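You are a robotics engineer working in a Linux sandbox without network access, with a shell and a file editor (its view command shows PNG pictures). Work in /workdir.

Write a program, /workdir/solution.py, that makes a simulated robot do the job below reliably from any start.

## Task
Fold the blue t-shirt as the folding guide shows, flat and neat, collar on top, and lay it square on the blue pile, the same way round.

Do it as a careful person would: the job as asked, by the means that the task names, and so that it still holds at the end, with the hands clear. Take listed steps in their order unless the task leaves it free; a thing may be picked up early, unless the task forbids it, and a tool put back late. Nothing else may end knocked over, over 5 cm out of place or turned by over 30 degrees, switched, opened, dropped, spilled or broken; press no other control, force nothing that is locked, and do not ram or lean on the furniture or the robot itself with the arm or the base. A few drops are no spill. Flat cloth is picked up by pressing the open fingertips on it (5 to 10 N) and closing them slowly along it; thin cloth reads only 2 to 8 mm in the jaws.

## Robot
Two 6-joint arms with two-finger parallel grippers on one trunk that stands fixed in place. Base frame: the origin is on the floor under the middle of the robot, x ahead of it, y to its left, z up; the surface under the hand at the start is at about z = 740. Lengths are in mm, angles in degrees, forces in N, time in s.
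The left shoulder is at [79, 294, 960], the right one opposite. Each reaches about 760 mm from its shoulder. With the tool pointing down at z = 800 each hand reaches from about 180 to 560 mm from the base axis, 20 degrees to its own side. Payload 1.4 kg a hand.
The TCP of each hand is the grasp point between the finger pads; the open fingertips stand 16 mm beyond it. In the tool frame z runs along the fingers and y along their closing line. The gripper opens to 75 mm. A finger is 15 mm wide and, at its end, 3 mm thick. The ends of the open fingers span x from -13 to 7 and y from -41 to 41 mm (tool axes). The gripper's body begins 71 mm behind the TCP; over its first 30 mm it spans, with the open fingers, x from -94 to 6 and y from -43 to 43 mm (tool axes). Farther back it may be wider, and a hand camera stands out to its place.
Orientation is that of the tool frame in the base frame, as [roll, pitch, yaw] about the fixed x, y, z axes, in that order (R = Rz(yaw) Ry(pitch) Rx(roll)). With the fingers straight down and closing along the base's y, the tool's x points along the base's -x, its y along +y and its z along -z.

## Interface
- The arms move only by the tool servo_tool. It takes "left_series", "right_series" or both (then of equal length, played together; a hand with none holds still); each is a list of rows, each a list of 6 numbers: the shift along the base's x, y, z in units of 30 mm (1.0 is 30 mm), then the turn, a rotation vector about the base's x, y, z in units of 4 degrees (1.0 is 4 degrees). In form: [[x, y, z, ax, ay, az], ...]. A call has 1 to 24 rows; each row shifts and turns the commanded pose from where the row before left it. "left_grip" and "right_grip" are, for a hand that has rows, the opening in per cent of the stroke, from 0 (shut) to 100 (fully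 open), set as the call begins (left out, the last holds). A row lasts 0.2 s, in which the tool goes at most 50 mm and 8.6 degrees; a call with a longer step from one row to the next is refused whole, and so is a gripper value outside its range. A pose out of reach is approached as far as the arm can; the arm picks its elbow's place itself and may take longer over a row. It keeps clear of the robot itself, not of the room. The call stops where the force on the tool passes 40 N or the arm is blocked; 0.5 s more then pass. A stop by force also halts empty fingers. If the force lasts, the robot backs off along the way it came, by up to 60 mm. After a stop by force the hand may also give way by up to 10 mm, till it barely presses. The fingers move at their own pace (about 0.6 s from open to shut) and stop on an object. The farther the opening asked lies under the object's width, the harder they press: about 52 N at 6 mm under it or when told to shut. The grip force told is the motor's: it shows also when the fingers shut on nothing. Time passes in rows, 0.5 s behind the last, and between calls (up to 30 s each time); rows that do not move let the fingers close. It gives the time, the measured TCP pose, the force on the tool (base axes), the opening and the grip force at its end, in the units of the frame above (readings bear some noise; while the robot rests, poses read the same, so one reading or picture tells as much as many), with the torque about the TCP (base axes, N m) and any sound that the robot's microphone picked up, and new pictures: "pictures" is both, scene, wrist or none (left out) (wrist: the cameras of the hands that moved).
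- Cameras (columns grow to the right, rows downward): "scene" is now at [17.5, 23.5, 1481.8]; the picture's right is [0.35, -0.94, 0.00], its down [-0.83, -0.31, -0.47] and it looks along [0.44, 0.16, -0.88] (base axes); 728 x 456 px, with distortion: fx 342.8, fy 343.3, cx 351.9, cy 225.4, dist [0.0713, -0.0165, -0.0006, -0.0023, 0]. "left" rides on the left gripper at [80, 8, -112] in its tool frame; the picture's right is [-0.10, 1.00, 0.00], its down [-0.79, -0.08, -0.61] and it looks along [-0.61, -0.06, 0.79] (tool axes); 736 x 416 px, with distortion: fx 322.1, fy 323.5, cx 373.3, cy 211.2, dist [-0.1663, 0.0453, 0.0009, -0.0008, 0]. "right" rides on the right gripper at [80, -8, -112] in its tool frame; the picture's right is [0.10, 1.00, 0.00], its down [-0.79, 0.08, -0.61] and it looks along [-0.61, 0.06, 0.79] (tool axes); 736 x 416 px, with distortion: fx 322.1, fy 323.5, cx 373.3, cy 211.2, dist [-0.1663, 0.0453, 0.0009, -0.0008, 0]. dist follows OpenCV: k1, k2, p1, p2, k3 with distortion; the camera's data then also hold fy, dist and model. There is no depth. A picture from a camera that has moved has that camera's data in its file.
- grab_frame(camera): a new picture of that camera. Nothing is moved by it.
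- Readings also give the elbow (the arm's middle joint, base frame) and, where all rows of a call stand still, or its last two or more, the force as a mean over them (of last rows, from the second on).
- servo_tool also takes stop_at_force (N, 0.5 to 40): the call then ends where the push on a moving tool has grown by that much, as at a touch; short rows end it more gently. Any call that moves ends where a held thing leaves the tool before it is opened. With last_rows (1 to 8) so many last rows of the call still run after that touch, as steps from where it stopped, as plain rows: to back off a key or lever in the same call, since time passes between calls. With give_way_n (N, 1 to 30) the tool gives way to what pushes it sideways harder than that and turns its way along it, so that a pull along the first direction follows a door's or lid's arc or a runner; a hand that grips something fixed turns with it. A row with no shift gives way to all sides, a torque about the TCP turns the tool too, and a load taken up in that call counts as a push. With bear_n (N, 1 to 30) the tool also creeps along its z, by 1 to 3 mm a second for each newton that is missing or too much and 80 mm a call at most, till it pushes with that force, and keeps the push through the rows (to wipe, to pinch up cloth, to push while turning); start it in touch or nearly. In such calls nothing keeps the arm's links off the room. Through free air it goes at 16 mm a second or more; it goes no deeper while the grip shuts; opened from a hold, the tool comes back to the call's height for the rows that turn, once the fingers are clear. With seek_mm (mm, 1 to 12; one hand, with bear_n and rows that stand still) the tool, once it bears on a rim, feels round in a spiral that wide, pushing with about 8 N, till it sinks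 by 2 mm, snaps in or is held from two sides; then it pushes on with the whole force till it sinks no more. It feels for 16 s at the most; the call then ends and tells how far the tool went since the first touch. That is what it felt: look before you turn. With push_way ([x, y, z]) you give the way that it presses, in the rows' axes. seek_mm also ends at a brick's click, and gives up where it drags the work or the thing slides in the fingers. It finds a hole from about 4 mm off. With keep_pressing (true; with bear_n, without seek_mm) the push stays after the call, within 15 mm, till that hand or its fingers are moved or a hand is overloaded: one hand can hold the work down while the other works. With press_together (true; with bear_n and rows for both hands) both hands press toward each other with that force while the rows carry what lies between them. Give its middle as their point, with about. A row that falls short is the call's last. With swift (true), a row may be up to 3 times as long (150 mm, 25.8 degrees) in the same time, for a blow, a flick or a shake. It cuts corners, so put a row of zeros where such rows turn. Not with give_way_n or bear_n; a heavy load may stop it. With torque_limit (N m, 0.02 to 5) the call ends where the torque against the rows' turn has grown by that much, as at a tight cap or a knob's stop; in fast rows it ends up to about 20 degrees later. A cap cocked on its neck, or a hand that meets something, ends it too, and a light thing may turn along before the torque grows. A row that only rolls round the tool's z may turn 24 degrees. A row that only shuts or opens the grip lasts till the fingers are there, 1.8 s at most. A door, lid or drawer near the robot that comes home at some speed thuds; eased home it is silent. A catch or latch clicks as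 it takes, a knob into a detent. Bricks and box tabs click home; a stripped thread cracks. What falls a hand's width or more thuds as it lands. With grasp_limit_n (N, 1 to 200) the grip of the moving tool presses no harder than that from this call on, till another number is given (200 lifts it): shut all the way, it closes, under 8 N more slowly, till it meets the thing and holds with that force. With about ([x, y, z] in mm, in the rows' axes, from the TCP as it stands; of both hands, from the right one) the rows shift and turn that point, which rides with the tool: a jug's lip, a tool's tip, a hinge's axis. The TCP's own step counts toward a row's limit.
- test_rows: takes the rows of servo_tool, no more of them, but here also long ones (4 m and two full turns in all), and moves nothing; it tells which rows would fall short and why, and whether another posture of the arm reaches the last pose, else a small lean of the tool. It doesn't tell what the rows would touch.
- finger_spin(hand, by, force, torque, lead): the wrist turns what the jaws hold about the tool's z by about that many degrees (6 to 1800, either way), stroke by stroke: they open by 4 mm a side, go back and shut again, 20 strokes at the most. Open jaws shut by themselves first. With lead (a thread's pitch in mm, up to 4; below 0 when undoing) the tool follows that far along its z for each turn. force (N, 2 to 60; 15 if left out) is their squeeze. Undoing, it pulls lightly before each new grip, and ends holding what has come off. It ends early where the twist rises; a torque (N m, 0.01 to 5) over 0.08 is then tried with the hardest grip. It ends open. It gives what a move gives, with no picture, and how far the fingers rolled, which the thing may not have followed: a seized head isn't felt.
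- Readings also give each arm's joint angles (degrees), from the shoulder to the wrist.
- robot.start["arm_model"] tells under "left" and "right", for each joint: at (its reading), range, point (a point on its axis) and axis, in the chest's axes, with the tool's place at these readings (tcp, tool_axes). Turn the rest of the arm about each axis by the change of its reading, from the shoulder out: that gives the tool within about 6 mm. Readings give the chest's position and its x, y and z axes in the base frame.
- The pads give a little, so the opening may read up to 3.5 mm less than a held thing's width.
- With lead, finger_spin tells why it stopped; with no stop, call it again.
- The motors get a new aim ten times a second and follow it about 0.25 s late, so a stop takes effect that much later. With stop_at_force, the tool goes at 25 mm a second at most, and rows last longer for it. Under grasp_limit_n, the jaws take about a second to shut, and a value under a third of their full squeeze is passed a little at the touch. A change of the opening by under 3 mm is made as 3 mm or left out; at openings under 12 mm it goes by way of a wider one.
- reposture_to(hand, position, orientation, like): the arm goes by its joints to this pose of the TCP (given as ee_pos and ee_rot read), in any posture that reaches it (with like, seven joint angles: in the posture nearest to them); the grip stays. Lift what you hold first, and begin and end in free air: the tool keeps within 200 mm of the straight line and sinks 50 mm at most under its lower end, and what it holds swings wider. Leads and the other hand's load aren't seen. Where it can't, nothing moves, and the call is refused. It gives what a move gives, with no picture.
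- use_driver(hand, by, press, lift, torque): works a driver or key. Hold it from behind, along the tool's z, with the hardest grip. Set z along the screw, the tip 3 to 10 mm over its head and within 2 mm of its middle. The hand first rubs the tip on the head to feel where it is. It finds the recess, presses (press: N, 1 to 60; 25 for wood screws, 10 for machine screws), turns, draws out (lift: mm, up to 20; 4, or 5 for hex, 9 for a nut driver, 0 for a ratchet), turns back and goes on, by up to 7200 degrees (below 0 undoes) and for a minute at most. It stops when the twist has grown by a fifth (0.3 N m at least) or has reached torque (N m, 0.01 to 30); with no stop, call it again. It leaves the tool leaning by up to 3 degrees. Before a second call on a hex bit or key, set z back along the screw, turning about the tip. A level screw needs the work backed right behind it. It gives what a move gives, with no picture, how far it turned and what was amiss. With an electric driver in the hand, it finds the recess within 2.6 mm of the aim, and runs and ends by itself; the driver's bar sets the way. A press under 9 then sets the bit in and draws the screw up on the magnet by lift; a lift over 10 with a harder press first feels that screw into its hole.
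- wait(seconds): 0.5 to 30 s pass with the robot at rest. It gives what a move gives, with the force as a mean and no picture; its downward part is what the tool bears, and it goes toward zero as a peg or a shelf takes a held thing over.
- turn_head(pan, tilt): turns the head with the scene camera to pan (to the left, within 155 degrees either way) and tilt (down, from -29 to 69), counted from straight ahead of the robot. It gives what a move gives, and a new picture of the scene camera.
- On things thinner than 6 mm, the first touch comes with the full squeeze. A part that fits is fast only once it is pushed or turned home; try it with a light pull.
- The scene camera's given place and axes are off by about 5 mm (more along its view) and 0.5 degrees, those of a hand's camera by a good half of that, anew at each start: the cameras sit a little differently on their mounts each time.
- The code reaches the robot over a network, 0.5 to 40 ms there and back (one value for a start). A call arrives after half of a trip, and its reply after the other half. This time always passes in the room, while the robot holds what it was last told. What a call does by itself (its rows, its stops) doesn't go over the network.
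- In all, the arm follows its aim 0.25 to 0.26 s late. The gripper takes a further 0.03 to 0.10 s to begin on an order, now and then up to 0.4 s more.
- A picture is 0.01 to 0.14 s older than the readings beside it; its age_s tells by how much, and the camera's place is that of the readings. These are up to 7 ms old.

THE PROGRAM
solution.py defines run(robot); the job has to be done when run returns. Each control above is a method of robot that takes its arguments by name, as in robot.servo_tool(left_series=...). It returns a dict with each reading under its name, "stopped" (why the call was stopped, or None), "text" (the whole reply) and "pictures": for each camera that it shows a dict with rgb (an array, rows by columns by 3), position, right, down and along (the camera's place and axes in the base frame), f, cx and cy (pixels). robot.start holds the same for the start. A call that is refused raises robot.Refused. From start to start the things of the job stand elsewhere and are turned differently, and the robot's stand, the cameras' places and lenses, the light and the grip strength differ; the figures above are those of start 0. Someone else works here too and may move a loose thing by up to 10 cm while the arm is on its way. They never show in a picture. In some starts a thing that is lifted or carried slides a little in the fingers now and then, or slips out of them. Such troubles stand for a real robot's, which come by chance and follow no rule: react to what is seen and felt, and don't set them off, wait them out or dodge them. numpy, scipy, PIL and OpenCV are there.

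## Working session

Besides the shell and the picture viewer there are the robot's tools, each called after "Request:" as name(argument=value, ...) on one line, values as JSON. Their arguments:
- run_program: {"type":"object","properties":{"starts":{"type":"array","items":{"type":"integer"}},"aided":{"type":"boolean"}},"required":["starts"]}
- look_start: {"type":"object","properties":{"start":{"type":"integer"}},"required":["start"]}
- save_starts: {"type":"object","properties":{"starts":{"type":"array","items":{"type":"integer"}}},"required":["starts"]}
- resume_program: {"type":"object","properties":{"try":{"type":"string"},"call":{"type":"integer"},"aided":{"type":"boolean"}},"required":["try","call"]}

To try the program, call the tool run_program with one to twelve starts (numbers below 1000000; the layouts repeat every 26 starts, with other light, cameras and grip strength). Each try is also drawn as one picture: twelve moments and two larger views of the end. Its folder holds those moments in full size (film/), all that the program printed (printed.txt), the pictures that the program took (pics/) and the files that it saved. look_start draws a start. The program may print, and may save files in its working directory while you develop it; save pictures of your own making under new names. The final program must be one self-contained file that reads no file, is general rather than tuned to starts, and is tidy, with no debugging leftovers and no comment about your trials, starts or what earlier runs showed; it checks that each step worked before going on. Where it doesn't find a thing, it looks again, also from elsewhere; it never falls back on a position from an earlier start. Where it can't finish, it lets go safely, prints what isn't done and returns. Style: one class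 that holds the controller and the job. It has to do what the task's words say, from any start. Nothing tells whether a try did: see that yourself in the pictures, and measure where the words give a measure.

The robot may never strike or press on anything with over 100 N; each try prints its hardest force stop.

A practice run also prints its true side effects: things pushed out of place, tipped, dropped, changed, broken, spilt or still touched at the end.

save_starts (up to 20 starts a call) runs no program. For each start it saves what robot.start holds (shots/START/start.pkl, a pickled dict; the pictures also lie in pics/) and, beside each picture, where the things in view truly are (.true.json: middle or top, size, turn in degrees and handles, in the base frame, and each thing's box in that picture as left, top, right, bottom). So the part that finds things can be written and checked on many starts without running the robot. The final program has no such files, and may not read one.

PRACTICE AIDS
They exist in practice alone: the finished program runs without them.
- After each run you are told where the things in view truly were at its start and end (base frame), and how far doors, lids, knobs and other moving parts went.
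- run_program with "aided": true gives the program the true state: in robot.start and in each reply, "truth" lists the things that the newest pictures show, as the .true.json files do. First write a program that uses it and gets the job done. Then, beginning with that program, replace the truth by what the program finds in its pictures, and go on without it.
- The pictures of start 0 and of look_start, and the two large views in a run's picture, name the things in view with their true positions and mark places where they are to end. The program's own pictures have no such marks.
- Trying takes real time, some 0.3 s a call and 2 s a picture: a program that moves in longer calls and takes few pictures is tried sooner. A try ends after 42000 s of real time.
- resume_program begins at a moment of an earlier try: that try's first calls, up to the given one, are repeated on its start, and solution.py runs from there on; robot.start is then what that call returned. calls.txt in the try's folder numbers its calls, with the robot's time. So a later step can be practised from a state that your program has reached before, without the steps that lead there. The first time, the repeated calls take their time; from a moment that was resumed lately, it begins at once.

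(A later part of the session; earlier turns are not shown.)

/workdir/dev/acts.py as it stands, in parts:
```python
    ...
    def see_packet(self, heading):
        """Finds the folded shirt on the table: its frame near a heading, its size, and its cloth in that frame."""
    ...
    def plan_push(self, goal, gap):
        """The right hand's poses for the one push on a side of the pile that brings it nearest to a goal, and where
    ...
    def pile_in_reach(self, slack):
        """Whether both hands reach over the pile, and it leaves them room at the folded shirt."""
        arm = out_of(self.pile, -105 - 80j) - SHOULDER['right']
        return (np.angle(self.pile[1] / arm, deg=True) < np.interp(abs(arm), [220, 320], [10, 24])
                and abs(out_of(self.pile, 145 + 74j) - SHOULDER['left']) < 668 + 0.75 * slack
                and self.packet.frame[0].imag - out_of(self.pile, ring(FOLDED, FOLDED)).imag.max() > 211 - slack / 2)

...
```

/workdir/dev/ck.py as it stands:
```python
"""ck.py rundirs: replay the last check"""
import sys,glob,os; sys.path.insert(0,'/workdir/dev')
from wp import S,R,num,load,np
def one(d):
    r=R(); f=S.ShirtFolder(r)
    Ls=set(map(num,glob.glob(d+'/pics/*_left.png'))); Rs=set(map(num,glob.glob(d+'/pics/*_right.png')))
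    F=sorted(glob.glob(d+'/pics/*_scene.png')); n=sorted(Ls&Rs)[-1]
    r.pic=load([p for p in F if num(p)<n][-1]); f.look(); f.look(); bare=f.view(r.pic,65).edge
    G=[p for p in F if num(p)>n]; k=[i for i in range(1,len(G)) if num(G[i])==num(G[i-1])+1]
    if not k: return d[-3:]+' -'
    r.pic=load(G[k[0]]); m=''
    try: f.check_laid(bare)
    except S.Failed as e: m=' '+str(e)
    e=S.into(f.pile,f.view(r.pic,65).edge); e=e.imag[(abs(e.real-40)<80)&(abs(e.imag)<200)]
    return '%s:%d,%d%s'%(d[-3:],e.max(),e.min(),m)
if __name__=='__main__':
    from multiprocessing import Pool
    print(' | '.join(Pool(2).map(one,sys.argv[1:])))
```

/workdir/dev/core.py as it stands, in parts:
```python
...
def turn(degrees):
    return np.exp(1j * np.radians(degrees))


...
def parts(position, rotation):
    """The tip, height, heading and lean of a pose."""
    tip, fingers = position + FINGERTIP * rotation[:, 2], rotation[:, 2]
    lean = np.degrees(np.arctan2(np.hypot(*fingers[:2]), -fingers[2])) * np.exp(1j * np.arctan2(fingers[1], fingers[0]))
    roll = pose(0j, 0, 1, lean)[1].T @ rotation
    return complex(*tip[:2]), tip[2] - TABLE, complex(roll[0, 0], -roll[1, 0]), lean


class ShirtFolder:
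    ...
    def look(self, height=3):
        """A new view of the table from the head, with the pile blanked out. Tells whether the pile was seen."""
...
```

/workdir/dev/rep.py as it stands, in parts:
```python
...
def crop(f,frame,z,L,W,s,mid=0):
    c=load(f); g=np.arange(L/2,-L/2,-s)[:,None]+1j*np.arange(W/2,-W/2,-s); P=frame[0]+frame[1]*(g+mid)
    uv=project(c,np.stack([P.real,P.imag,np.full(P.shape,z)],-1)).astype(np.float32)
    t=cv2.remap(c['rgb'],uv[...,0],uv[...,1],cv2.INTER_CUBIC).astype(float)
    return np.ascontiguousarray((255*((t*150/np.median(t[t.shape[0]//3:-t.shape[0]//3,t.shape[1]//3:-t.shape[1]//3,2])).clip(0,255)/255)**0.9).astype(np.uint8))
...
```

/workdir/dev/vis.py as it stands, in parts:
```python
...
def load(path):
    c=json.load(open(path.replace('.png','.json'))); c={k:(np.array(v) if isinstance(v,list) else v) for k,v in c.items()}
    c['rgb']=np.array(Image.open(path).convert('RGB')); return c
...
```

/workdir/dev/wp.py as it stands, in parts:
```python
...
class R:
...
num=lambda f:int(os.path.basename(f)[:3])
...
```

Request:
run_program(starts=[954,955,956,957,958,959,960,961,963,964,965,967])

```text
start 954: the program ran to its end; ended at 220 s after 160 calls; force stops 0; side effects: none; picture: runs/111_start954/film.png
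truly, at the start (base frame, mm): blue t-shirt middle [498.0, 87.0, 742.0], its own corners (two of the hem, then the upper outer ends) [[283.0, -102.0, 742.0], [250.0, 229.0, 742.0], [587.0, 349.0, 743.0], [637.0, -153.0, 743.0]], the middle of its top edge [699.0, 107.0, 742.0], 100% lying open; folded blue t-shirt middle [479.0, -363.0, 792.0], turned -88.0 degrees; folded blue t-shirt middle [486.0, -364.0, 771.0], turned -87.0 degrees; folded blue t-shirt middle [491.0, -358.0, 750.0], turned -89.0 degrees
truly, at the end (base frame, mm): blue t-shirt middle [460.0, -359.0, 817.0], its own corners (two of the hem, then the upper outer ends) [[549.0, -319.0, 807.0], [540.0, -392.0, 807.0], [530.0, -318.0, 821.0], [492.0, -402.0, 824.0]], the middle of its top edge [577.0, -338.0, 804.0], 29% lying open; folded blue t-shirt middle [477.0, -360.0, 792.0], turned -88.0 degrees; folded blue t-shirt middle [484.0, -361.0, 771.0], turned -86.0 degrees; folded blue t-shirt middle [490.0, -359.0, 750.0], turned -87.0 degrees

start 955: the program ran to its end; ended at 246 s after 178 calls; force stops 0; side effects: none; picture: runs/111_start955/film.png
truly, at the start (base frame, mm): blue t-shirt middle [444.0, -82.0, 742.0], its own corners (two of the hem, then the upper outer ends) [[209.0, -244.0, 742.0], [215.0, 89.0, 742.0], [563.0, 168.0, 743.0], [553.0, -337.0, 743.0]], the middle of its top edge [646.0, -86.0, 742.0], 100% lying open; folded blue t-shirt middle [329.0, -523.0, 792.0], turned -119.0 degrees; folded blue t-shirt middle [327.0, -528.0, 771.0], turned -118.0 degrees; folded blue t-shirt middle [334.0, -524.0, 750.0], turned -121.0 degrees
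truly, at the end (base frame, mm): blue t-shirt middle [322.0, -517.0, 815.0], its own corners (two of the hem, then the upper outer ends) [[424.0, -514.0, 807.0], [374.0, -582.0, 806.0], [371.0, -506.0, 818.0], [345.0, -582.0, 821.0]], the middle of its top edge [433.0, -565.0, 804.0], 30% lying open; folded blue t-shirt middle [336.0, -521.0, 792.0], turned -116.0 degrees; folded blue t-shirt middle [335.0, -527.0, 771.0], turned -115.0 degrees; folded blue t-shirt middle [341.0, -526.0, 750.0], turned -113.0 degrees

start 956: the program ran to its end; ended at 249 s after 176 calls; force stops 0; side effects: none; picture: runs/111_start956/film.png
truly, at the start (base frame, mm): blue t-shirt middle [431.0, 130.0, 742.0], its own corners (two of the hem, then the upper outer ends) [[222.0, -64.0, 742.0], [180.0, 266.0, 742.0], [513.0, 395.0, 743.0], [576.0, -106.0, 743.0]], the middle of its top edge [632.0, 156.0, 742.0], 100% lying open; folded blue t-shirt middle [303.0, -322.0, 792.0], turned -77.0 degrees; folded blue t-shirt middle [309.0, -323.0, 771.0], turned -76.0 degrees; folded blue t-shirt middle [313.0, -315.0, 750.0], turned -79.0 degrees
truly, at the end (base frame, mm): blue t-shirt middle [286.0, -321.0, 817.0], its own corners (two of the hem, then the upper outer ends) [[382.0, -279.0, 809.0], [381.0, -358.0, 808.0], [277.0, -269.0, 815.0], [301.0, -356.0, 814.0]], the middle of its top edge [399.0, -299.0, 804.0], 25% lying open; folded blue t-shirt middle [302.0, -324.0, 792.0], turned -81.0 degrees; folded blue t-shirt middle [308.0, -324.0, 771.0], turned -79.0 degrees; folded blue t-shirt middle [313.0, -321.0, 750.0], turned -79.0 degrees

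start 957: the program ran to its end; ended at 249 s after 189 calls; force stops 0; side effects: none; picture: runs/111_start957/film.png
truly, at the start (base frame, mm): blue t-shirt middle [478.0, 24.0, 742.0], its own corners (two of the hem, then the upper outer ends) [[260.0, -160.0, 742.0], [234.0, 172.0, 742.0], [572.0, 284.0, 743.0], [612.0, -219.0, 743.0]], the middle of its top edge [680.0, 40.0, 742.0], 100% lying open; folded blue t-shirt middle [416.0, -446.0, 792.0], turned -98.0 degrees; folded blue t-shirt middle [419.0, -456.0, 771.0], turned -96.0 degrees; folded blue t-shirt middle [424.0, -453.0, 750.0], turned -99.0 degrees
truly, at the end (base frame, mm): blue t-shirt middle [402.0, -440.0, 817.0], its own corners (two of the hem, then the upper outer ends) [[491.0, -431.0, 809.0], [468.0, -476.0, 812.0], [452.0, -395.0, 822.0], [429.0, -479.0, 817.0]], the middle of its top edge [527.0, -442.0, 804.0], 29% lying open; folded blue t-shirt middle [421.0, -436.0, 792.0], turned -95.0 degrees; folded blue t-shirt middle [425.0, -442.0, 771.0], turned -94.0 degrees; folded blue t-shirt middle [431.0, -441.0, 750.0], turned -93.0 degrees

start 958: the program ran to its end; ended at 239 s after 161 calls; force stops 1, the hardest at 54 N; side effects: family pile was pushed out of place; family pile was pushed out of place; family pile was pushed out of place; picture: runs/111_start958/film.png
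truly, at the start (base frame, mm): blue t-shirt middle [492.0, -5.0, 742.0], its own corners (two of the hem, then the upper outer ends) [[291.0, -208.0, 742.0], [235.0, 120.0, 742.0], [562.0, 263.0, 743.0], [647.0, -234.0, 743.0]], the middle of its top edge [691.0, 30.0, 742.0], 100% lying open; folded blue t-shirt middle [465.0, -432.0, 792.0], turned -125.0 degrees; folded blue t-shirt middle [462.0, -436.0, 771.0], turned -124.0 degrees; folded blue t-shirt middle [470.0, -435.0, 750.0], turned -127.0 degrees
truly, at the end (base frame, mm): blue t-shirt middle [308.0, 116.0, 752.0], its own corners (two of the hem, then the upper outer ends) [[211.0, 150.0, 743.0], [217.0, 115.0, 745.0], [293.0, 182.0, 747.0], [284.0, 47.0, 754.0]], the middle of its top edge [193.0, 134.0, 735.0], 25% lying open; folded blue t-shirt middle [500.0, -458.0, 794.0], turned 135.0 degrees; folded blue t-shirt middle [541.0, -421.0, 764.0], turned 135.0 degrees
The job is not finished: the pile cannot be pushed to its place
Tidying up is not finished: the pile cannot be pushed to its place

start 959: the program ran to its end; ended at 266 s after 193 calls; force stops 0; side effects: none; picture: runs/111_start959/film.png
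truly, at the start (base frame, mm): blue t-shirt middle [429.0, 39.0, 742.0], its own corners (two of the hem, then the upper outer ends) [[201.0, -133.0, 742.0], [194.0, 200.0, 742.0], [539.0, 293.0, 743.0], [549.0, -211.0, 743.0]], the middle of its top edge [632.0, 43.0, 742.0], 100% lying open; folded blue t-shirt middle [374.0, -425.0, 792.0], turned -65.0 degrees; folded blue t-shirt middle [379.0, -434.0, 771.0], turned -64.0 degrees; folded blue t-shirt middle [382.0, -426.0, 750.0], turned -67.0 degrees
truly, at the end (base frame, mm): blue t-shirt middle [357.0, -427.0, 815.0], its own corners (two of the hem, then the upper outer ends) [[422.0, -364.0, 806.0], [439.0, -442.0, 812.0], [385.0, -380.0, 823.0], [405.0, -454.0, 822.0]], the middle of its top edge [473.0, -384.0, 804.0], 30% lying open; folded blue t-shirt middle [378.0, -421.0, 792.0], turned -69.0 degrees; folded blue t-shirt middle [383.0, -428.0, 771.0], turned -68.0 degrees; folded blue t-shirt middle [386.0, -426.0, 750.0], turned -69.0 degrees

start 960: the program ran to its end; ended at 278 s after 193 calls; force stops 0; side effects: none; picture: runs/111_start960/film.png
truly, at the start (base frame, mm): blue t-shirt middle [454.0, -22.0, 742.0], its own corners (two of the hem, then the upper outer ends) [[218.0, -183.0, 742.0], [227.0, 150.0, 742.0], [573.0, 227.0, 742.0], [563.0, -277.0, 743.0]], the middle of its top edge [657.0, -27.0, 742.0], 100% lying open; folded blue t-shirt middle [338.0, -425.0, 792.0], turned -98.0 degrees; folded blue t-shirt middle [340.0, -433.0, 771.0], turned -97.0 degrees; folded blue t-shirt middle [346.0, -430.0, 750.0], turned -100.0 degrees
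truly, at the end (base frame, mm): blue t-shirt middle [317.0, -417.0, 814.0], its own corners (two of the hem, then the upper outer ends) [[408.0, -405.0, 810.0], [382.0, -516.0, 809.0], [377.0, -398.0, 817.0], [376.0, -453.0, 808.0]], the middle of its top edge [433.0, -441.0, 804.0], 30% lying open; folded blue t-shirt middle [332.0, -421.0, 792.0], turned -107.0 degrees; folded blue t-shirt middle [333.0, -434.0, 771.0], turned -105.0 degrees; folded blue t-shirt middle [337.0, -432.0, 750.0], turned -104.0 degrees

start 961: the program ran to its end; ended at 220 s after 165 calls; force stops 0; side effects: none; picture: runs/111_start961/film.png
truly, at the start (base frame, mm): blue t-shirt middle [440.0, 33.0, 742.0], its own corners (two of the hem, then the upper outer ends) [[222.0, -151.0, 742.0], [196.0, 181.0, 742.0], [535.0, 294.0, 743.0], [574.0, -210.0, 743.0]], the middle of its top edge [642.0, 49.0, 742.0], 100% lying open; folded blue t-shirt middle [317.0, -274.0, 792.0], turned -85.0 degrees; folded blue t-shirt middle [324.0, -278.0, 771.0], turned -84.0 degrees; folded blue t-shirt middle [328.0, -273.0, 750.0], turned -87.0 degrees
truly, at the end (base frame, mm): blue t-shirt middle [314.0, -276.0, 818.0], its own corners (two of the hem, then the upper outer ends) [[399.0, -215.0, 807.0], [377.0, -269.0, 815.0], [337.0, -222.0, 824.0], [384.0, -314.0, 813.0]], the middle of its top edge [438.0, -278.0, 804.0], 28% lying open; folded blue t-shirt middle [325.0, -268.0, 792.0], turned -83.0 degrees; folded blue t-shirt middle [332.0, -270.0, 771.0], turned -82.0 degrees; folded blue t-shirt middle [336.0, -270.0, 750.0], turned -84.0 degrees

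start 963: the program ran to its end; ended at 254 s after 192 calls; force stops 0; side effects: none; picture: runs/111_start963/film.png
truly, at the start (base frame, mm): blue t-shirt middle [520.0, 118.0, 742.0], its own corners (two of the hem, then the upper outer ends) [[339.0, -103.0, 742.0], [253.0, 218.0, 742.0], [565.0, 391.0, 743.0], [696.0, -96.0, 743.0]], the middle of its top edge [715.0, 170.0, 742.0], 100% lying open; folded blue t-shirt middle [438.0, -241.0, 792.0], turned -85.0 degrees; folded blue t-shirt middle [444.0, -244.0, 771.0], turned -84.0 degrees; folded blue t-shirt middle [450.0, -240.0, 750.0], turned -87.0 degrees
truly, at the end (base frame, mm): blue t-shirt middle [416.0, -231.0, 818.0], its own corners (two of the hem, then the upper outer ends) [[487.0, -155.0, 807.0], [485.0, -225.0, 807.0], [442.0, -186.0, 824.0], [488.0, -240.0, 808.0]], the middle of its top edge [541.0, -225.0, 804.0], 29% lying open

start 964: the program ran to its end; ended at 255 s after 193 calls; force stops 0; side effects: none; picture: runs/111_start964/film.png
truly, at the start (base frame, mm): blue t-shirt middle [412.0, -55.0, 742.0], its own corners (two of the hem, then the upper outer ends) [[192.0, -237.0, 742.0], [169.0, 95.0, 742.0], [509.0, 204.0, 743.0], [543.0, -299.0, 743.0]], the middle of its top edge [614.0, -42.0, 742.0], 100% lying open; folded blue t-shirt middle [481.0, -470.0, 792.0], turned -91.0 degrees; folded blue t-shirt middle [484.0, -478.0, 771.0], turned -90.0 degrees; folded blue t-shirt middle [490.0, -474.0, 750.0], turned -93.0 degrees
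truly, at the end (base frame, mm): blue t-shirt middle [462.0, -456.0, 814.0], its own corners (two of the hem, then the upper outer ends) [[538.0, -420.0, 807.0], [537.0, -482.0, 808.0], [516.0, -420.0, 819.0], [507.0, -504.0, 818.0]], the middle of its top edge [588.0, -459.0, 804.0], 30% lying open; folded blue t-shirt middle [482.0, -457.0, 792.0], turned -89.0 degrees; folded blue t-shirt middle [488.0, -462.0, 771.0], turned -88.0 degrees; folded blue t-shirt middle [495.0, -464.0, 750.0], turned -90.0 degrees

start 965: the program ran to its end; ended at 176 s after 130 calls; force stops 0; side effects: none; picture: runs/111_start965/film.png
truly, at the start (base frame, mm): blue t-shirt middle [442.0, 167.0, 742.0], its own corners (two of the hem, then the upper outer ends) [[234.0, -28.0, 742.0], [191.0, 302.0, 742.0], [523.0, 432.0, 743.0], [589.0, -68.0, 743.0]], the middle of its top edge [643.0, 193.0, 742.0], 100% lying open; folded blue t-shirt middle [318.0, -203.0, 792.0], turned -85.0 degrees; folded blue t-shirt middle [324.0, -205.0, 771.0], turned -84.0 degrees; folded blue t-shirt middle [329.0, -201.0, 750.0], turned -86.0 degrees
truly, at the end (base frame, mm): blue t-shirt middle [297.0, -201.0, 816.0], its own corners (two of the hem, then the upper outer ends) [[383.0, -145.0, 807.0], [373.0, -256.0, 809.0], [326.0, -137.0, 825.0], [349.0, -249.0, 820.0]], the middle of its top edge [418.0, -194.0, 804.0], 28% lying open; folded blue t-shirt middle [317.0, -203.0, 792.0], turned -85.0 degrees; folded blue t-shirt middle [324.0, -205.0, 771.0], turned -84.0 degrees; folded blue t-shirt middle [329.0, -201.0, 750.0], turned -86.0 degrees

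start 967: the program ran to its end; ended at 261 s after 199 calls; force stops 0; side effects: none; picture: runs/111_start967/film.png
truly, at the start (base frame, mm): blue t-shirt middle [442.0, -58.0, 742.0], its own corners (two of the hem, then the upper outer ends) [[219.0, -236.0, 742.0], [202.0, 96.0, 742.0], [543.0, 199.0, 743.0], [567.0, -301.0, 756.0]], the middle of its top edge [644.0, -48.0, 742.0], 100% lying open; folded blue t-shirt middle [490.0, -410.0, 792.0], turned -68.0 degrees; folded blue t-shirt middle [496.0, -416.0, 771.0], turned -67.0 degrees; folded blue t-shirt middle [499.0, -407.0, 750.0], turned -70.0 degrees
truly, at the end (base frame, mm): blue t-shirt middle [480.0, -421.0, 816.0], its own corners (two of the hem, then the upper outer ends) [[565.0, -361.0, 808.0], [578.0, -419.0, 812.0], [498.0, -380.0, 815.0], [532.0, -447.0, 820.0]], the middle of its top edge [585.0, -383.0, 804.0], 27% lying open; folded blue t-shirt middle [490.0, -413.0, 792.0], turned -73.0 degrees; folded blue t-shirt middle [500.0, -410.0, 771.0], turned -72.0 degrees; folded blue t-shirt middle [505.0, -408.0, 750.0], turned -72.0 degrees
```

```bash
cd /workdir/dev; cat ends.py | head -40; python3 ends.py 111 954:477,-360,-88 955:336,-521,-116 956:302,-324,-81 957:421,-436,-95 959:378,-421,-69 960:332,-421,-107 961:325,-268,-83 963:438,-235,-85 964:482,-457,-89 965:317,-203,-85 967:490,-413,-73; python3 ck.py ../runs/111_* 2>&1 | tail -13
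```

```text
"""ends.py run 'start:x,y,yaw' ...: top views of the end against the top slab"""
import sys; sys.path.insert(0,'/workdir/dev')
from rep import *
T=[]
for a in sys.argv[2:]:
    st,p=a.split(':'); x,y,w=map(float,p.split(',')); d=f'/workdir/runs/{sys.argv[1]}_start{st}'
    f=sorted(glob.glob(d+'/pics/*_scene.png'))[-1]
    t=box(crop(f,(complex(x,y),np.exp(1j*np.radians(w+90))),815,300,260,0.8),225,185,0.8); cv2.putText(t,st,(2,14),0,0.5,(255,0,0),2); T.append(t)
while len(T)%4: T.append(T[0]*0)
Image.fromarray(np.vstack([np.hstack(T[i:i+4]) for i in range(0,len(T),4)])).save('/tmp/l.png')
954:104,-99 | 955:98,-102 | 956:93,-88 | 957:99,-99 | 958 - | 959:98,-99 | 960:112,-105 | 961:94,-103 | 963:111,-97 | 964:96,-105 | 965:96,-93 | 967:103,-105
```

View /tmp/l.png

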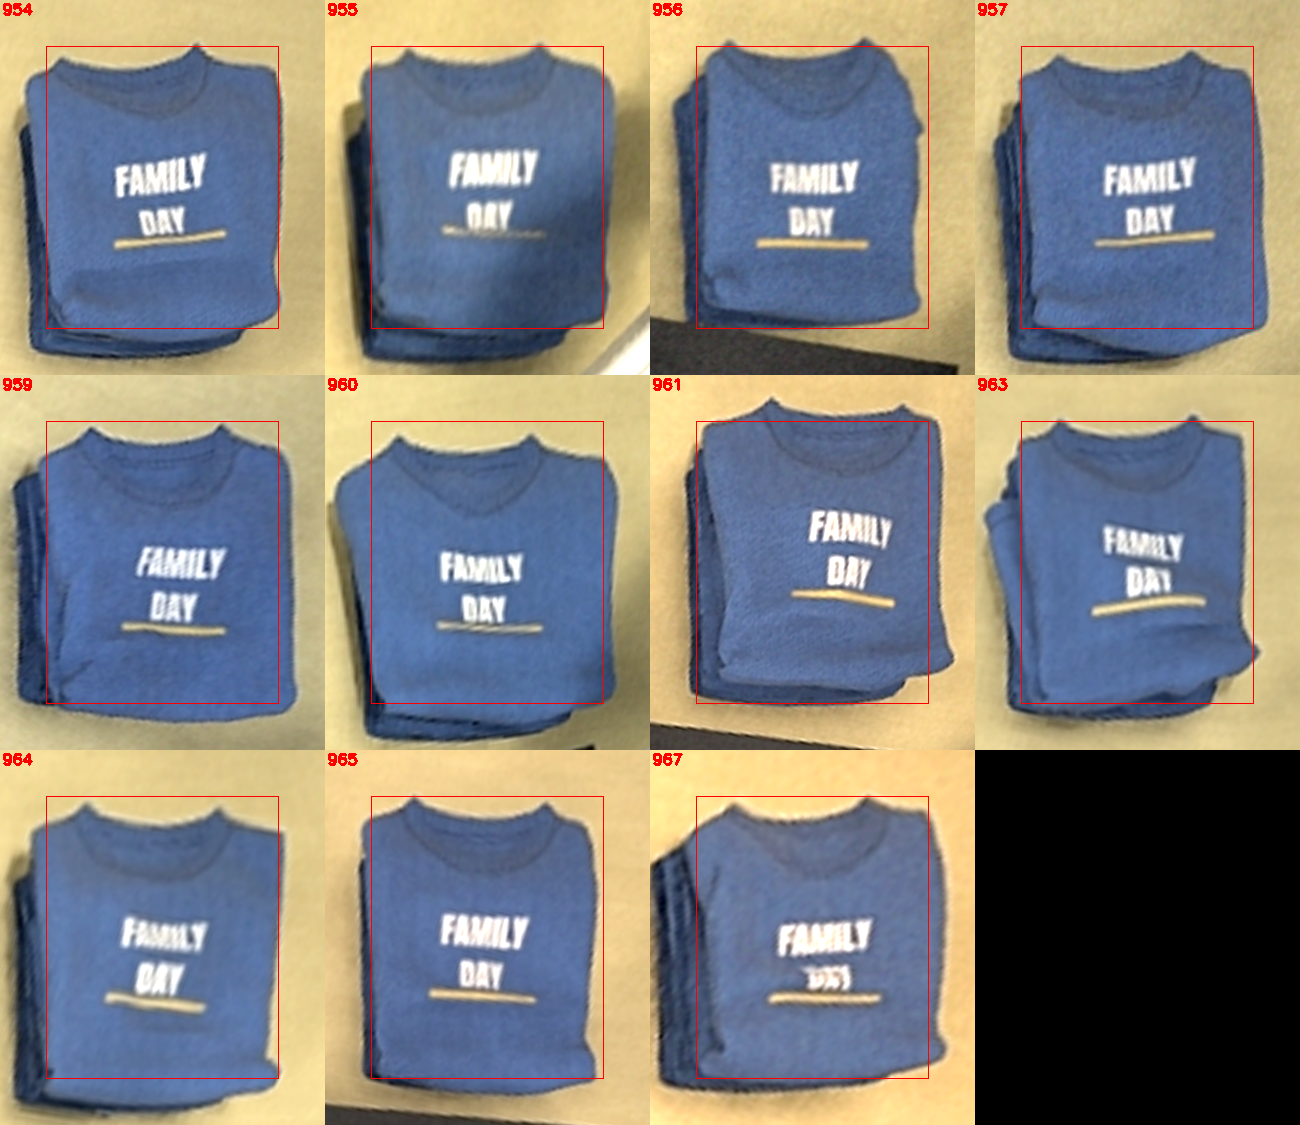

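```bash
cd /workdir/dev; ls ../runs/111_start963/film; python3 -c "
from PIL import Image
import glob
T=[]
for s in (960,963):
    fs=sorted(glob.glob(f'/workdir/runs/111_start{s}/film/*'))
    im=Image.open(f'/workdir/runs/111_start{s}/film.png'); print(im.size)
    w,h=im.size
    T.append(im.crop((0,int(h*0.58),w,h)))
W=Image.new('RGB',(T[0].width,T[0].height*2))
for i,t in enumerate(T): W.paste(t,(0,i*t.height))
W.save('/tmp/a.png')
"; cat pr2.py | head -30; python3 pr2.py ../runs/111_start958 2>&1 | tail -20; tail -45 ../runs/111_start958/calls.txt | tr '\n' ';'
```

```text
00_0s.png
01_23s.png
02_44s.png
03_70s.png
04_100s.png
05_120s.png
06_155s.png
07_185s.png
08_212s.png
09_226s.png
10_239s.png
11_254s.png
(1280, 1000)
(1280, 1000)
"""pr2.py rundirs: replay the pile's frames and push plans of an un-aided run"""
import sys,glob,os; sys.path.insert(0,'/workdir/dev')
from wp import S,R,num,load,np
fr=lambda f:'%d,%d %d'%(f[0].real,f[0].imag,round(np.angle(f[1],deg=True)))
def one(d):
    r=R(); f=S.ShirtFolder(r); o=[d[-3:]]
    Ls=set(map(num,glob.glob(d+'/pics/*_left.png'))); Rs=set(map(num,glob.glob(d+'/pics/*_right.png')))
    F=sorted(glob.glob(d+'/pics/*_scene.png')); both=sorted(Ls&Rs)[1:]; n=both[-1]
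    r.pic=load(F[2]); f.look(); home=f.pile; o.append('home '+fr(home))
    x=np.clip(home[0].real-50,320,430); goal=(x-200j,S.turn(np.interp(x,[320,400,430],[-5,0,8])))
    def plan(g):
        try: return '>('+fr(f.plan_push(g,54)[1])+')'
        except Exception as e: return '>x'
    for p in [p for p in F if both[0]+22<num(p)<n]:
        old=f.pile; r.pic=load(p); seen=f.look()
        if abs(old[0]-f.pile[0])>6: new=f.pile; f.pile=old; o.append(plan(goal)); f.pile=new; o.append(fr(new))
    G=[p for p in F if num(p)>n]; k=[i for i in range(1,len(G)) if num(G[i])==num(G[i-1])+1]
    if not k: return ' '.join(o)
    under=f.pile; f.pile_height=82; r.pic=load(G[k[0]]); f.look(); f.pile,f.uppermost=under,(S.into(under,f.pile[0]),f.pile[1]/under[1]); o.append('| up '+fr(f.uppermost))
    for p in G[k[0]+1:]:
        o.append(plan(home)); r.pic=load(p); seen=f.look(); o.append(fr(f.pile)+'?'*(not seen))
    return ' '.join(o)
if __name__=='__main__':
    from multiprocessing import Pool
    print('\n'.join(Pool(2).map(one,sys.argv[1:])))
958 home 476,-436 -36
117 161.7 s grab_frame;118 167.8 s servo_tool;119 169.5 s servo_tool;120 170.2 s servo_tool;121 171.0 s servo_tool;122 174.3 s servo_tool;123 175.0 s servo_tool;124 175.8 s servo_tool;125 176.5 s servo_tool;126 177.2 s servo_tool;127 179.9 s servo_tool;128 180.7 s servo_tool;129 181.4 s servo_tool;130 182.1 s servo_tool;131 182.9 s servo_tool;132 183.6 s servo_tool;133 186.3 s servo_tool;134 188.1 s servo_tool;135 192.0 s servo_tool;136 192.0 s grab_frame;137 196.5 s servo_tool;138 199.1 s servo_tool;139 202.5 s servo_tool;140 202.5 s grab_frame;141 207.0 s servo_tool;142 208.7 s servo_tool;143 209.4 s servo_tool;144 210.2 s servo_tool;145 213.7 s servo_tool;146 213.7 s grab_frame;147 215.3 s servo_tool;148 219.7 s servo_tool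;149 221.4 s servo_tool;150 222.2 s servo_tool;151 222.9 s servo_tool;152 223.6 s servo_tool;153 224.4 s servo_tool;154 225.1 s servo_tool;155 225.8 s servo_tool;156 229.5 s servo_tool;157 229.5 s grab_frame;158 234.0 s servo_tool;159 235.8 s servo_tool;160 239.3 s servo_tool;161 239.3 s grab_frame;
```

View /tmp/a.png

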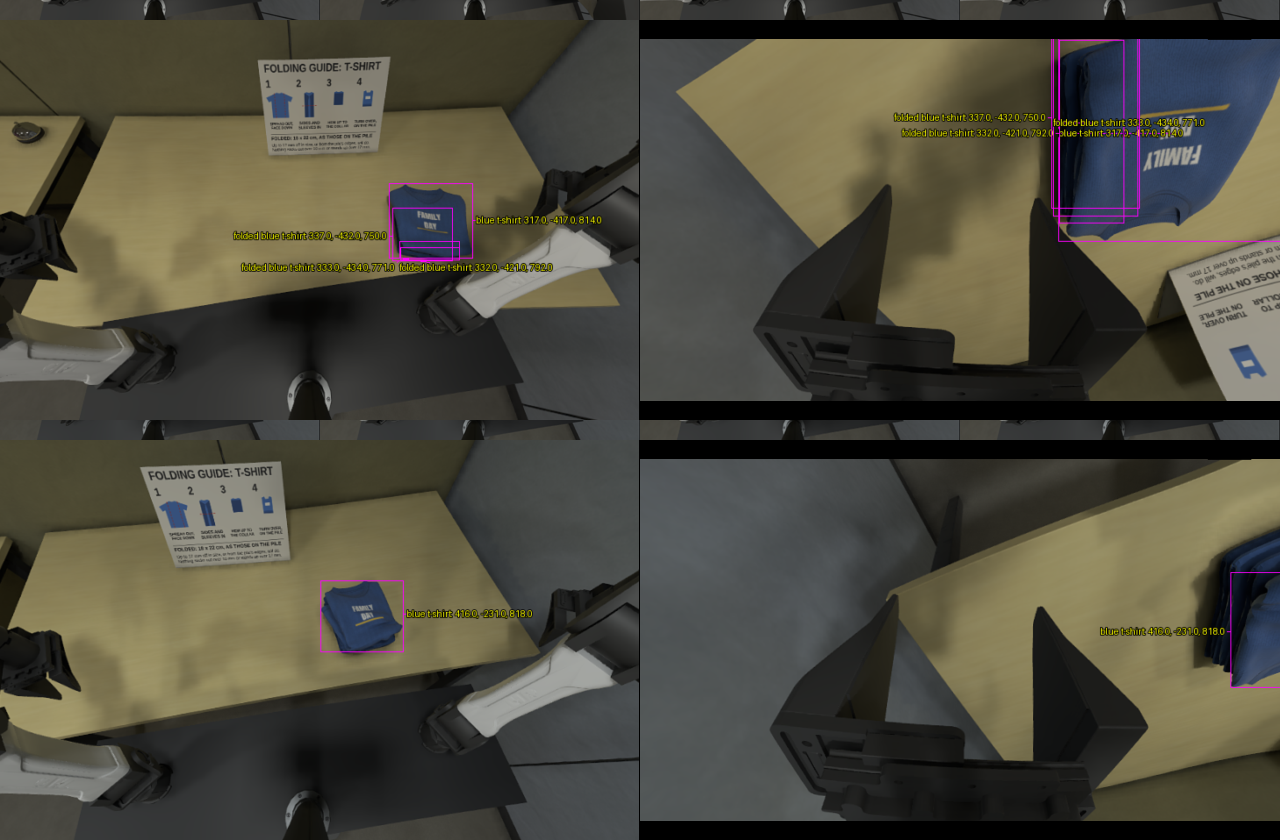

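View /workdir/runs/111_start958/film.png

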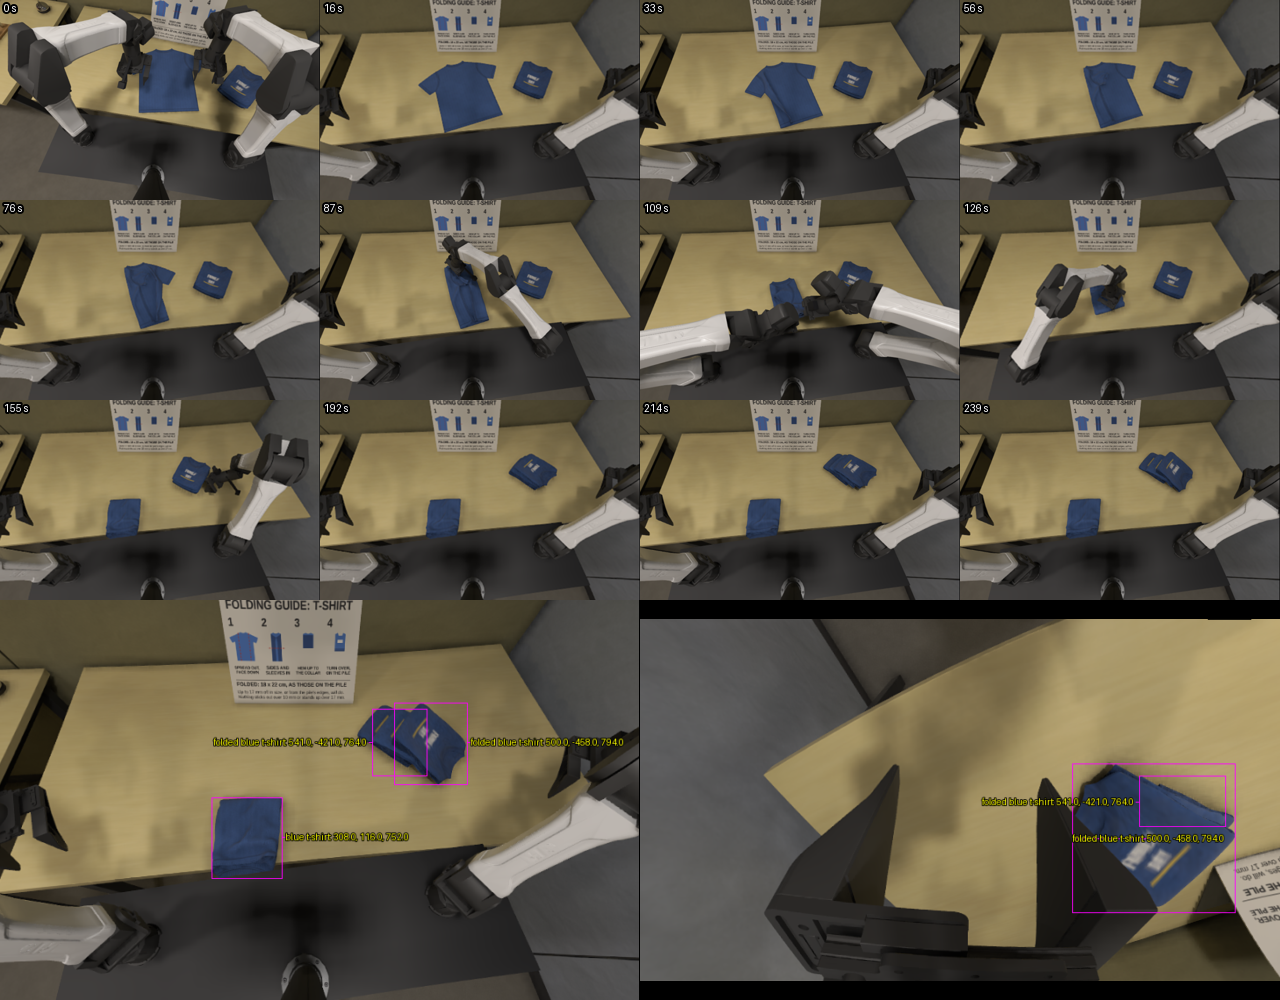

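```bash
cd /workdir/dev; cat wp.py | head -30; ls ../runs/111_start958/pics/*_scene.png | tail -12 | xargs -n1 basename | tr '\n' ' '; sed -n 95,118p ../runs/111_start958/calls.txt | tr '\n' ';'; cat sq3.py
```

```text
"""wp.py dirs: half-width profiles from any run's pictures, stage by stage"""
import sys,glob,os,pickle; sys.path.insert(0,'/workdir/dev'); sys.path.insert(0,'/workdir')
from vis import load
import numpy as np, importlib.util
src=open('/workdir/dev/core.py').read()+open('/workdir/dev/acts.py').read(); S=type(sys)('S'); exec(src,S.__dict__)
class R:
    start=pickle.load(open(sorted(glob.glob('/workdir/shots/*/start.pkl'))[0],'rb'))
    def grab_frame(s,camera): return {'pictures':{'scene':s.pic}}
num=lambda f:int(os.path.basename(f)[:3])
def one(d):
    r=R(); f=S.ShirtFolder(r); o=[]
    Ls=sorted(map(num,glob.glob(d+'/pics/*_left.png')))[1:]; Rs=sorted(map(num,glob.glob(d+'/pics/*_right.png')))[1:]
    both=min(set(Ls)&set(Rs),default=999)
    F=[p for p in sorted(glob.glob(d+'/pics/*_scene.png'))[2:] if num(p)<both]
    for p in F:
        n=num(p); r.pic=load(p); f.look()
        if n>Ls[0]: f.halves[1]=None
        if n>Rs[0]: f.halves[-1]=None
        if n==max(num(q) for q in F if num(q)<Ls[0]) or n<Ls[0]: f.find_shirt(); continue
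        last=[max(num(q) for q in F if num(q)<m) for m in Ls[1:]+Rs if m<=both]
        if n in last:
            f.find_shirt()
            side=1 if n<Rs[0] else -1
            pr=lambda s:[int(f.rim(s).imag[abs(f.rim(s).real-u)<3].max(initial=0)) for u in (15,60,130,215,300,380)]
            o.append((side,pr(side)))
    o.append((1,pr(1)))
    return d[-3:]+' %d '%(int(d[-3:])%26)+'%d,%d '%(f.shirt[0].real,f.shirt[0].imag)+' '.join('LR'[s<0]+str(p if p[4]<150 else p[:2]).replace(',','') for s,p in o)
if __name__=='__main__':
    from multiprocessing import Pool
    print('\n'.join(Pool(4).map(one,sys.argv[1:])))
080_scene.png 088_scene.png 100_scene.png 102_scene.png 107_scene.png 118_scene.png 138_scene.png 160_scene.png 165_scene.png 172_scene.png 184_scene.png 188_scene.png 95 127.4 s servo_tool;96 132.7 s servo_tool;97 133.7 s servo_tool;98 136.8 s servo_tool;99 136.8 s grab_frame;100 140.6 s servo_tool;101 142.4 s servo_tool;102 143.1 s servo_tool;103 143.8 s servo_tool;104 146.3 s servo_tool;105 147.1 s servo_tool;106 147.8 s servo_tool;107 148.5 s servo_tool;108 149.3 s servo_tool;109 151.6 s servo_tool;110 152.3 s servo_tool;111 153.1 s servo_tool;112 153.8 s servo_tool;113 154.5 s servo_tool;114 156.8 s servo_tool;115 158.6 s servo_tool;116 161.7 s servo_tool;117 161.7 s grab_frame;118 167.8 s servo_tool;"""sq3.py dir x,y first last: top views of the scene pictures in a range, then the wrist pictures"""
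import sys; from rep import *
d=sys.argv[1]; x,y=map(float,sys.argv[2].split(',')); a,b=map(int,sys.argv[3:5]); T=[]; W=[]
for f in sorted(glob.glob(d+'/pics/*.png')):
    n=int(os.path.basename(f)[:3])
    if a<=n<=b:
        if 'scene' in f: t=crop(f,(complex(x,y),1),748,450,390,1.2); T.append(t)
        else: t=np.array(Image.open(f).convert('RGB').rotate(180).resize((552,312))); t=np.ascontiguousarray((255*(t/255*1.2)**0.75).clip(0,255).astype(np.uint8)); W.append(t)
        cv2.putText(t,os.path.basename(f)[:5],(2,14),0,0.5,(255,0,0),2)
while len(T)%4: T.append(T[0]*0)
Image.fromarray(np.vstack([np.hstack(T[i:i+4]) for i in range(0,len(T),4)])).save('/tmp/l.png')
if W:
    while len(W)%2: W.append(W[0]*0)
    Image.fromarray(np.vstack([np.hstack(W[i:i+2]) for i in range(0,len(W),2)])).save('/tmp/a.png')
```

```bash
cd /workdir/dev; cat > /tmp/p958.py <<'E'
import sys,glob; sys.path.insert(0,'/workdir/dev')
from wp import S,R,num,load,np
from rep import crop,cv2,Image
fr=lambda f:'%d,%d %d'%(f[0].real,f[0].imag,round(np.angle(f[1],deg=True)))
d='/workdir/runs/111_start958'
r=R(); f=S.ShirtFolder(r); F=sorted(glob.glob(d+'/pics/*_scene.png'))
r.pic=load(F[2]); f.look(); home=f.pile
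x=np.clip(home[0].real-50,320,430); goal=(x-202j,S.turn(np.interp(x,[320,400,430],[-5,0,8])))
T=[]
for p in [p for p in F if num(p)>=118]:
    r.pic=load(p); seen=f.look()
    if num(p)==118: f.see_packet(-1); print('packet',fr(f.packet.frame))
    try:
        poses,end=f.plan_push(goal,54)
        tips=[S.parts(*q) for st in poses[1] for q in st]
        print(num(p),seen,fr(f.pile),[f.pile_in_reach(s) for s in (22,31,35,45)],'plan',fr(end),[ (int(t[0].real),int(t[0].imag)) for t in tips[1::3]])
        f.pile=end
    except Exception as e: print(num(p),seen,fr(f.pile),e)
    t=crop(p,(480-340j,1),795,520,560,1.6); cv2.putText(t,str(num(p)),(2,14),0,0.5,(255,0,0),2); T.append(t)
while len(T)%4: T.append(T[0]*0)
Image.fromarray(np.vstack([np.hstack(T[i:i+4]) for i in range(0,len(T),4)])).save('/tmp/l.png')
E
python3 /tmp/p958.py
```

```text
packet 318,122 174
118 True 476,-436 -36 [np.False_, np.False_, np.False_, np.False_] plan 469,-184 16 [(457, -531), (547, -473), (562, -392), (570, -368), (535, -256)]
138 True 560,-287 -48 [np.False_, np.False_, np.False_, np.False_] plan 570,-298 -48 [(486, -206), (470, -189), (491, -211), (474, -192), (496, -217)]
160 False 570,-298 -48 [np.False_, np.False_, np.False_, np.False_] plan 580,-309 -48 [(496, -217), (480, -200), (501, -222), (484, -204), (506, -228)]
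165 False 580,-309 -48 [np.False_, np.False_, np.False_, np.False_] plan 590,-320 -48 [(506, -228), (490, -211), (511, -234), (494, -215), (516, -239)]
172 False 590,-320 -48 [np.False_, np.False_, np.False_, np.False_] plan 600,-332 -48 [(516, -239), (501, -222), (521, -245), (504, -226), (526, -250)]
184 False 600,-332 -48 [np.False_, np.False_, np.False_, np.False_] plan 610,-343 -48 [(526, -250), (511, -233), (531, -256), (514, -237), (536, -261)]
188 True 568,-473 -65 [np.False_, np.False_, np.False_, np.False_] plan 575,-487 -65 [(522, -373), (512, -353), (525, -380), (515, -357), (528, -387)]
```

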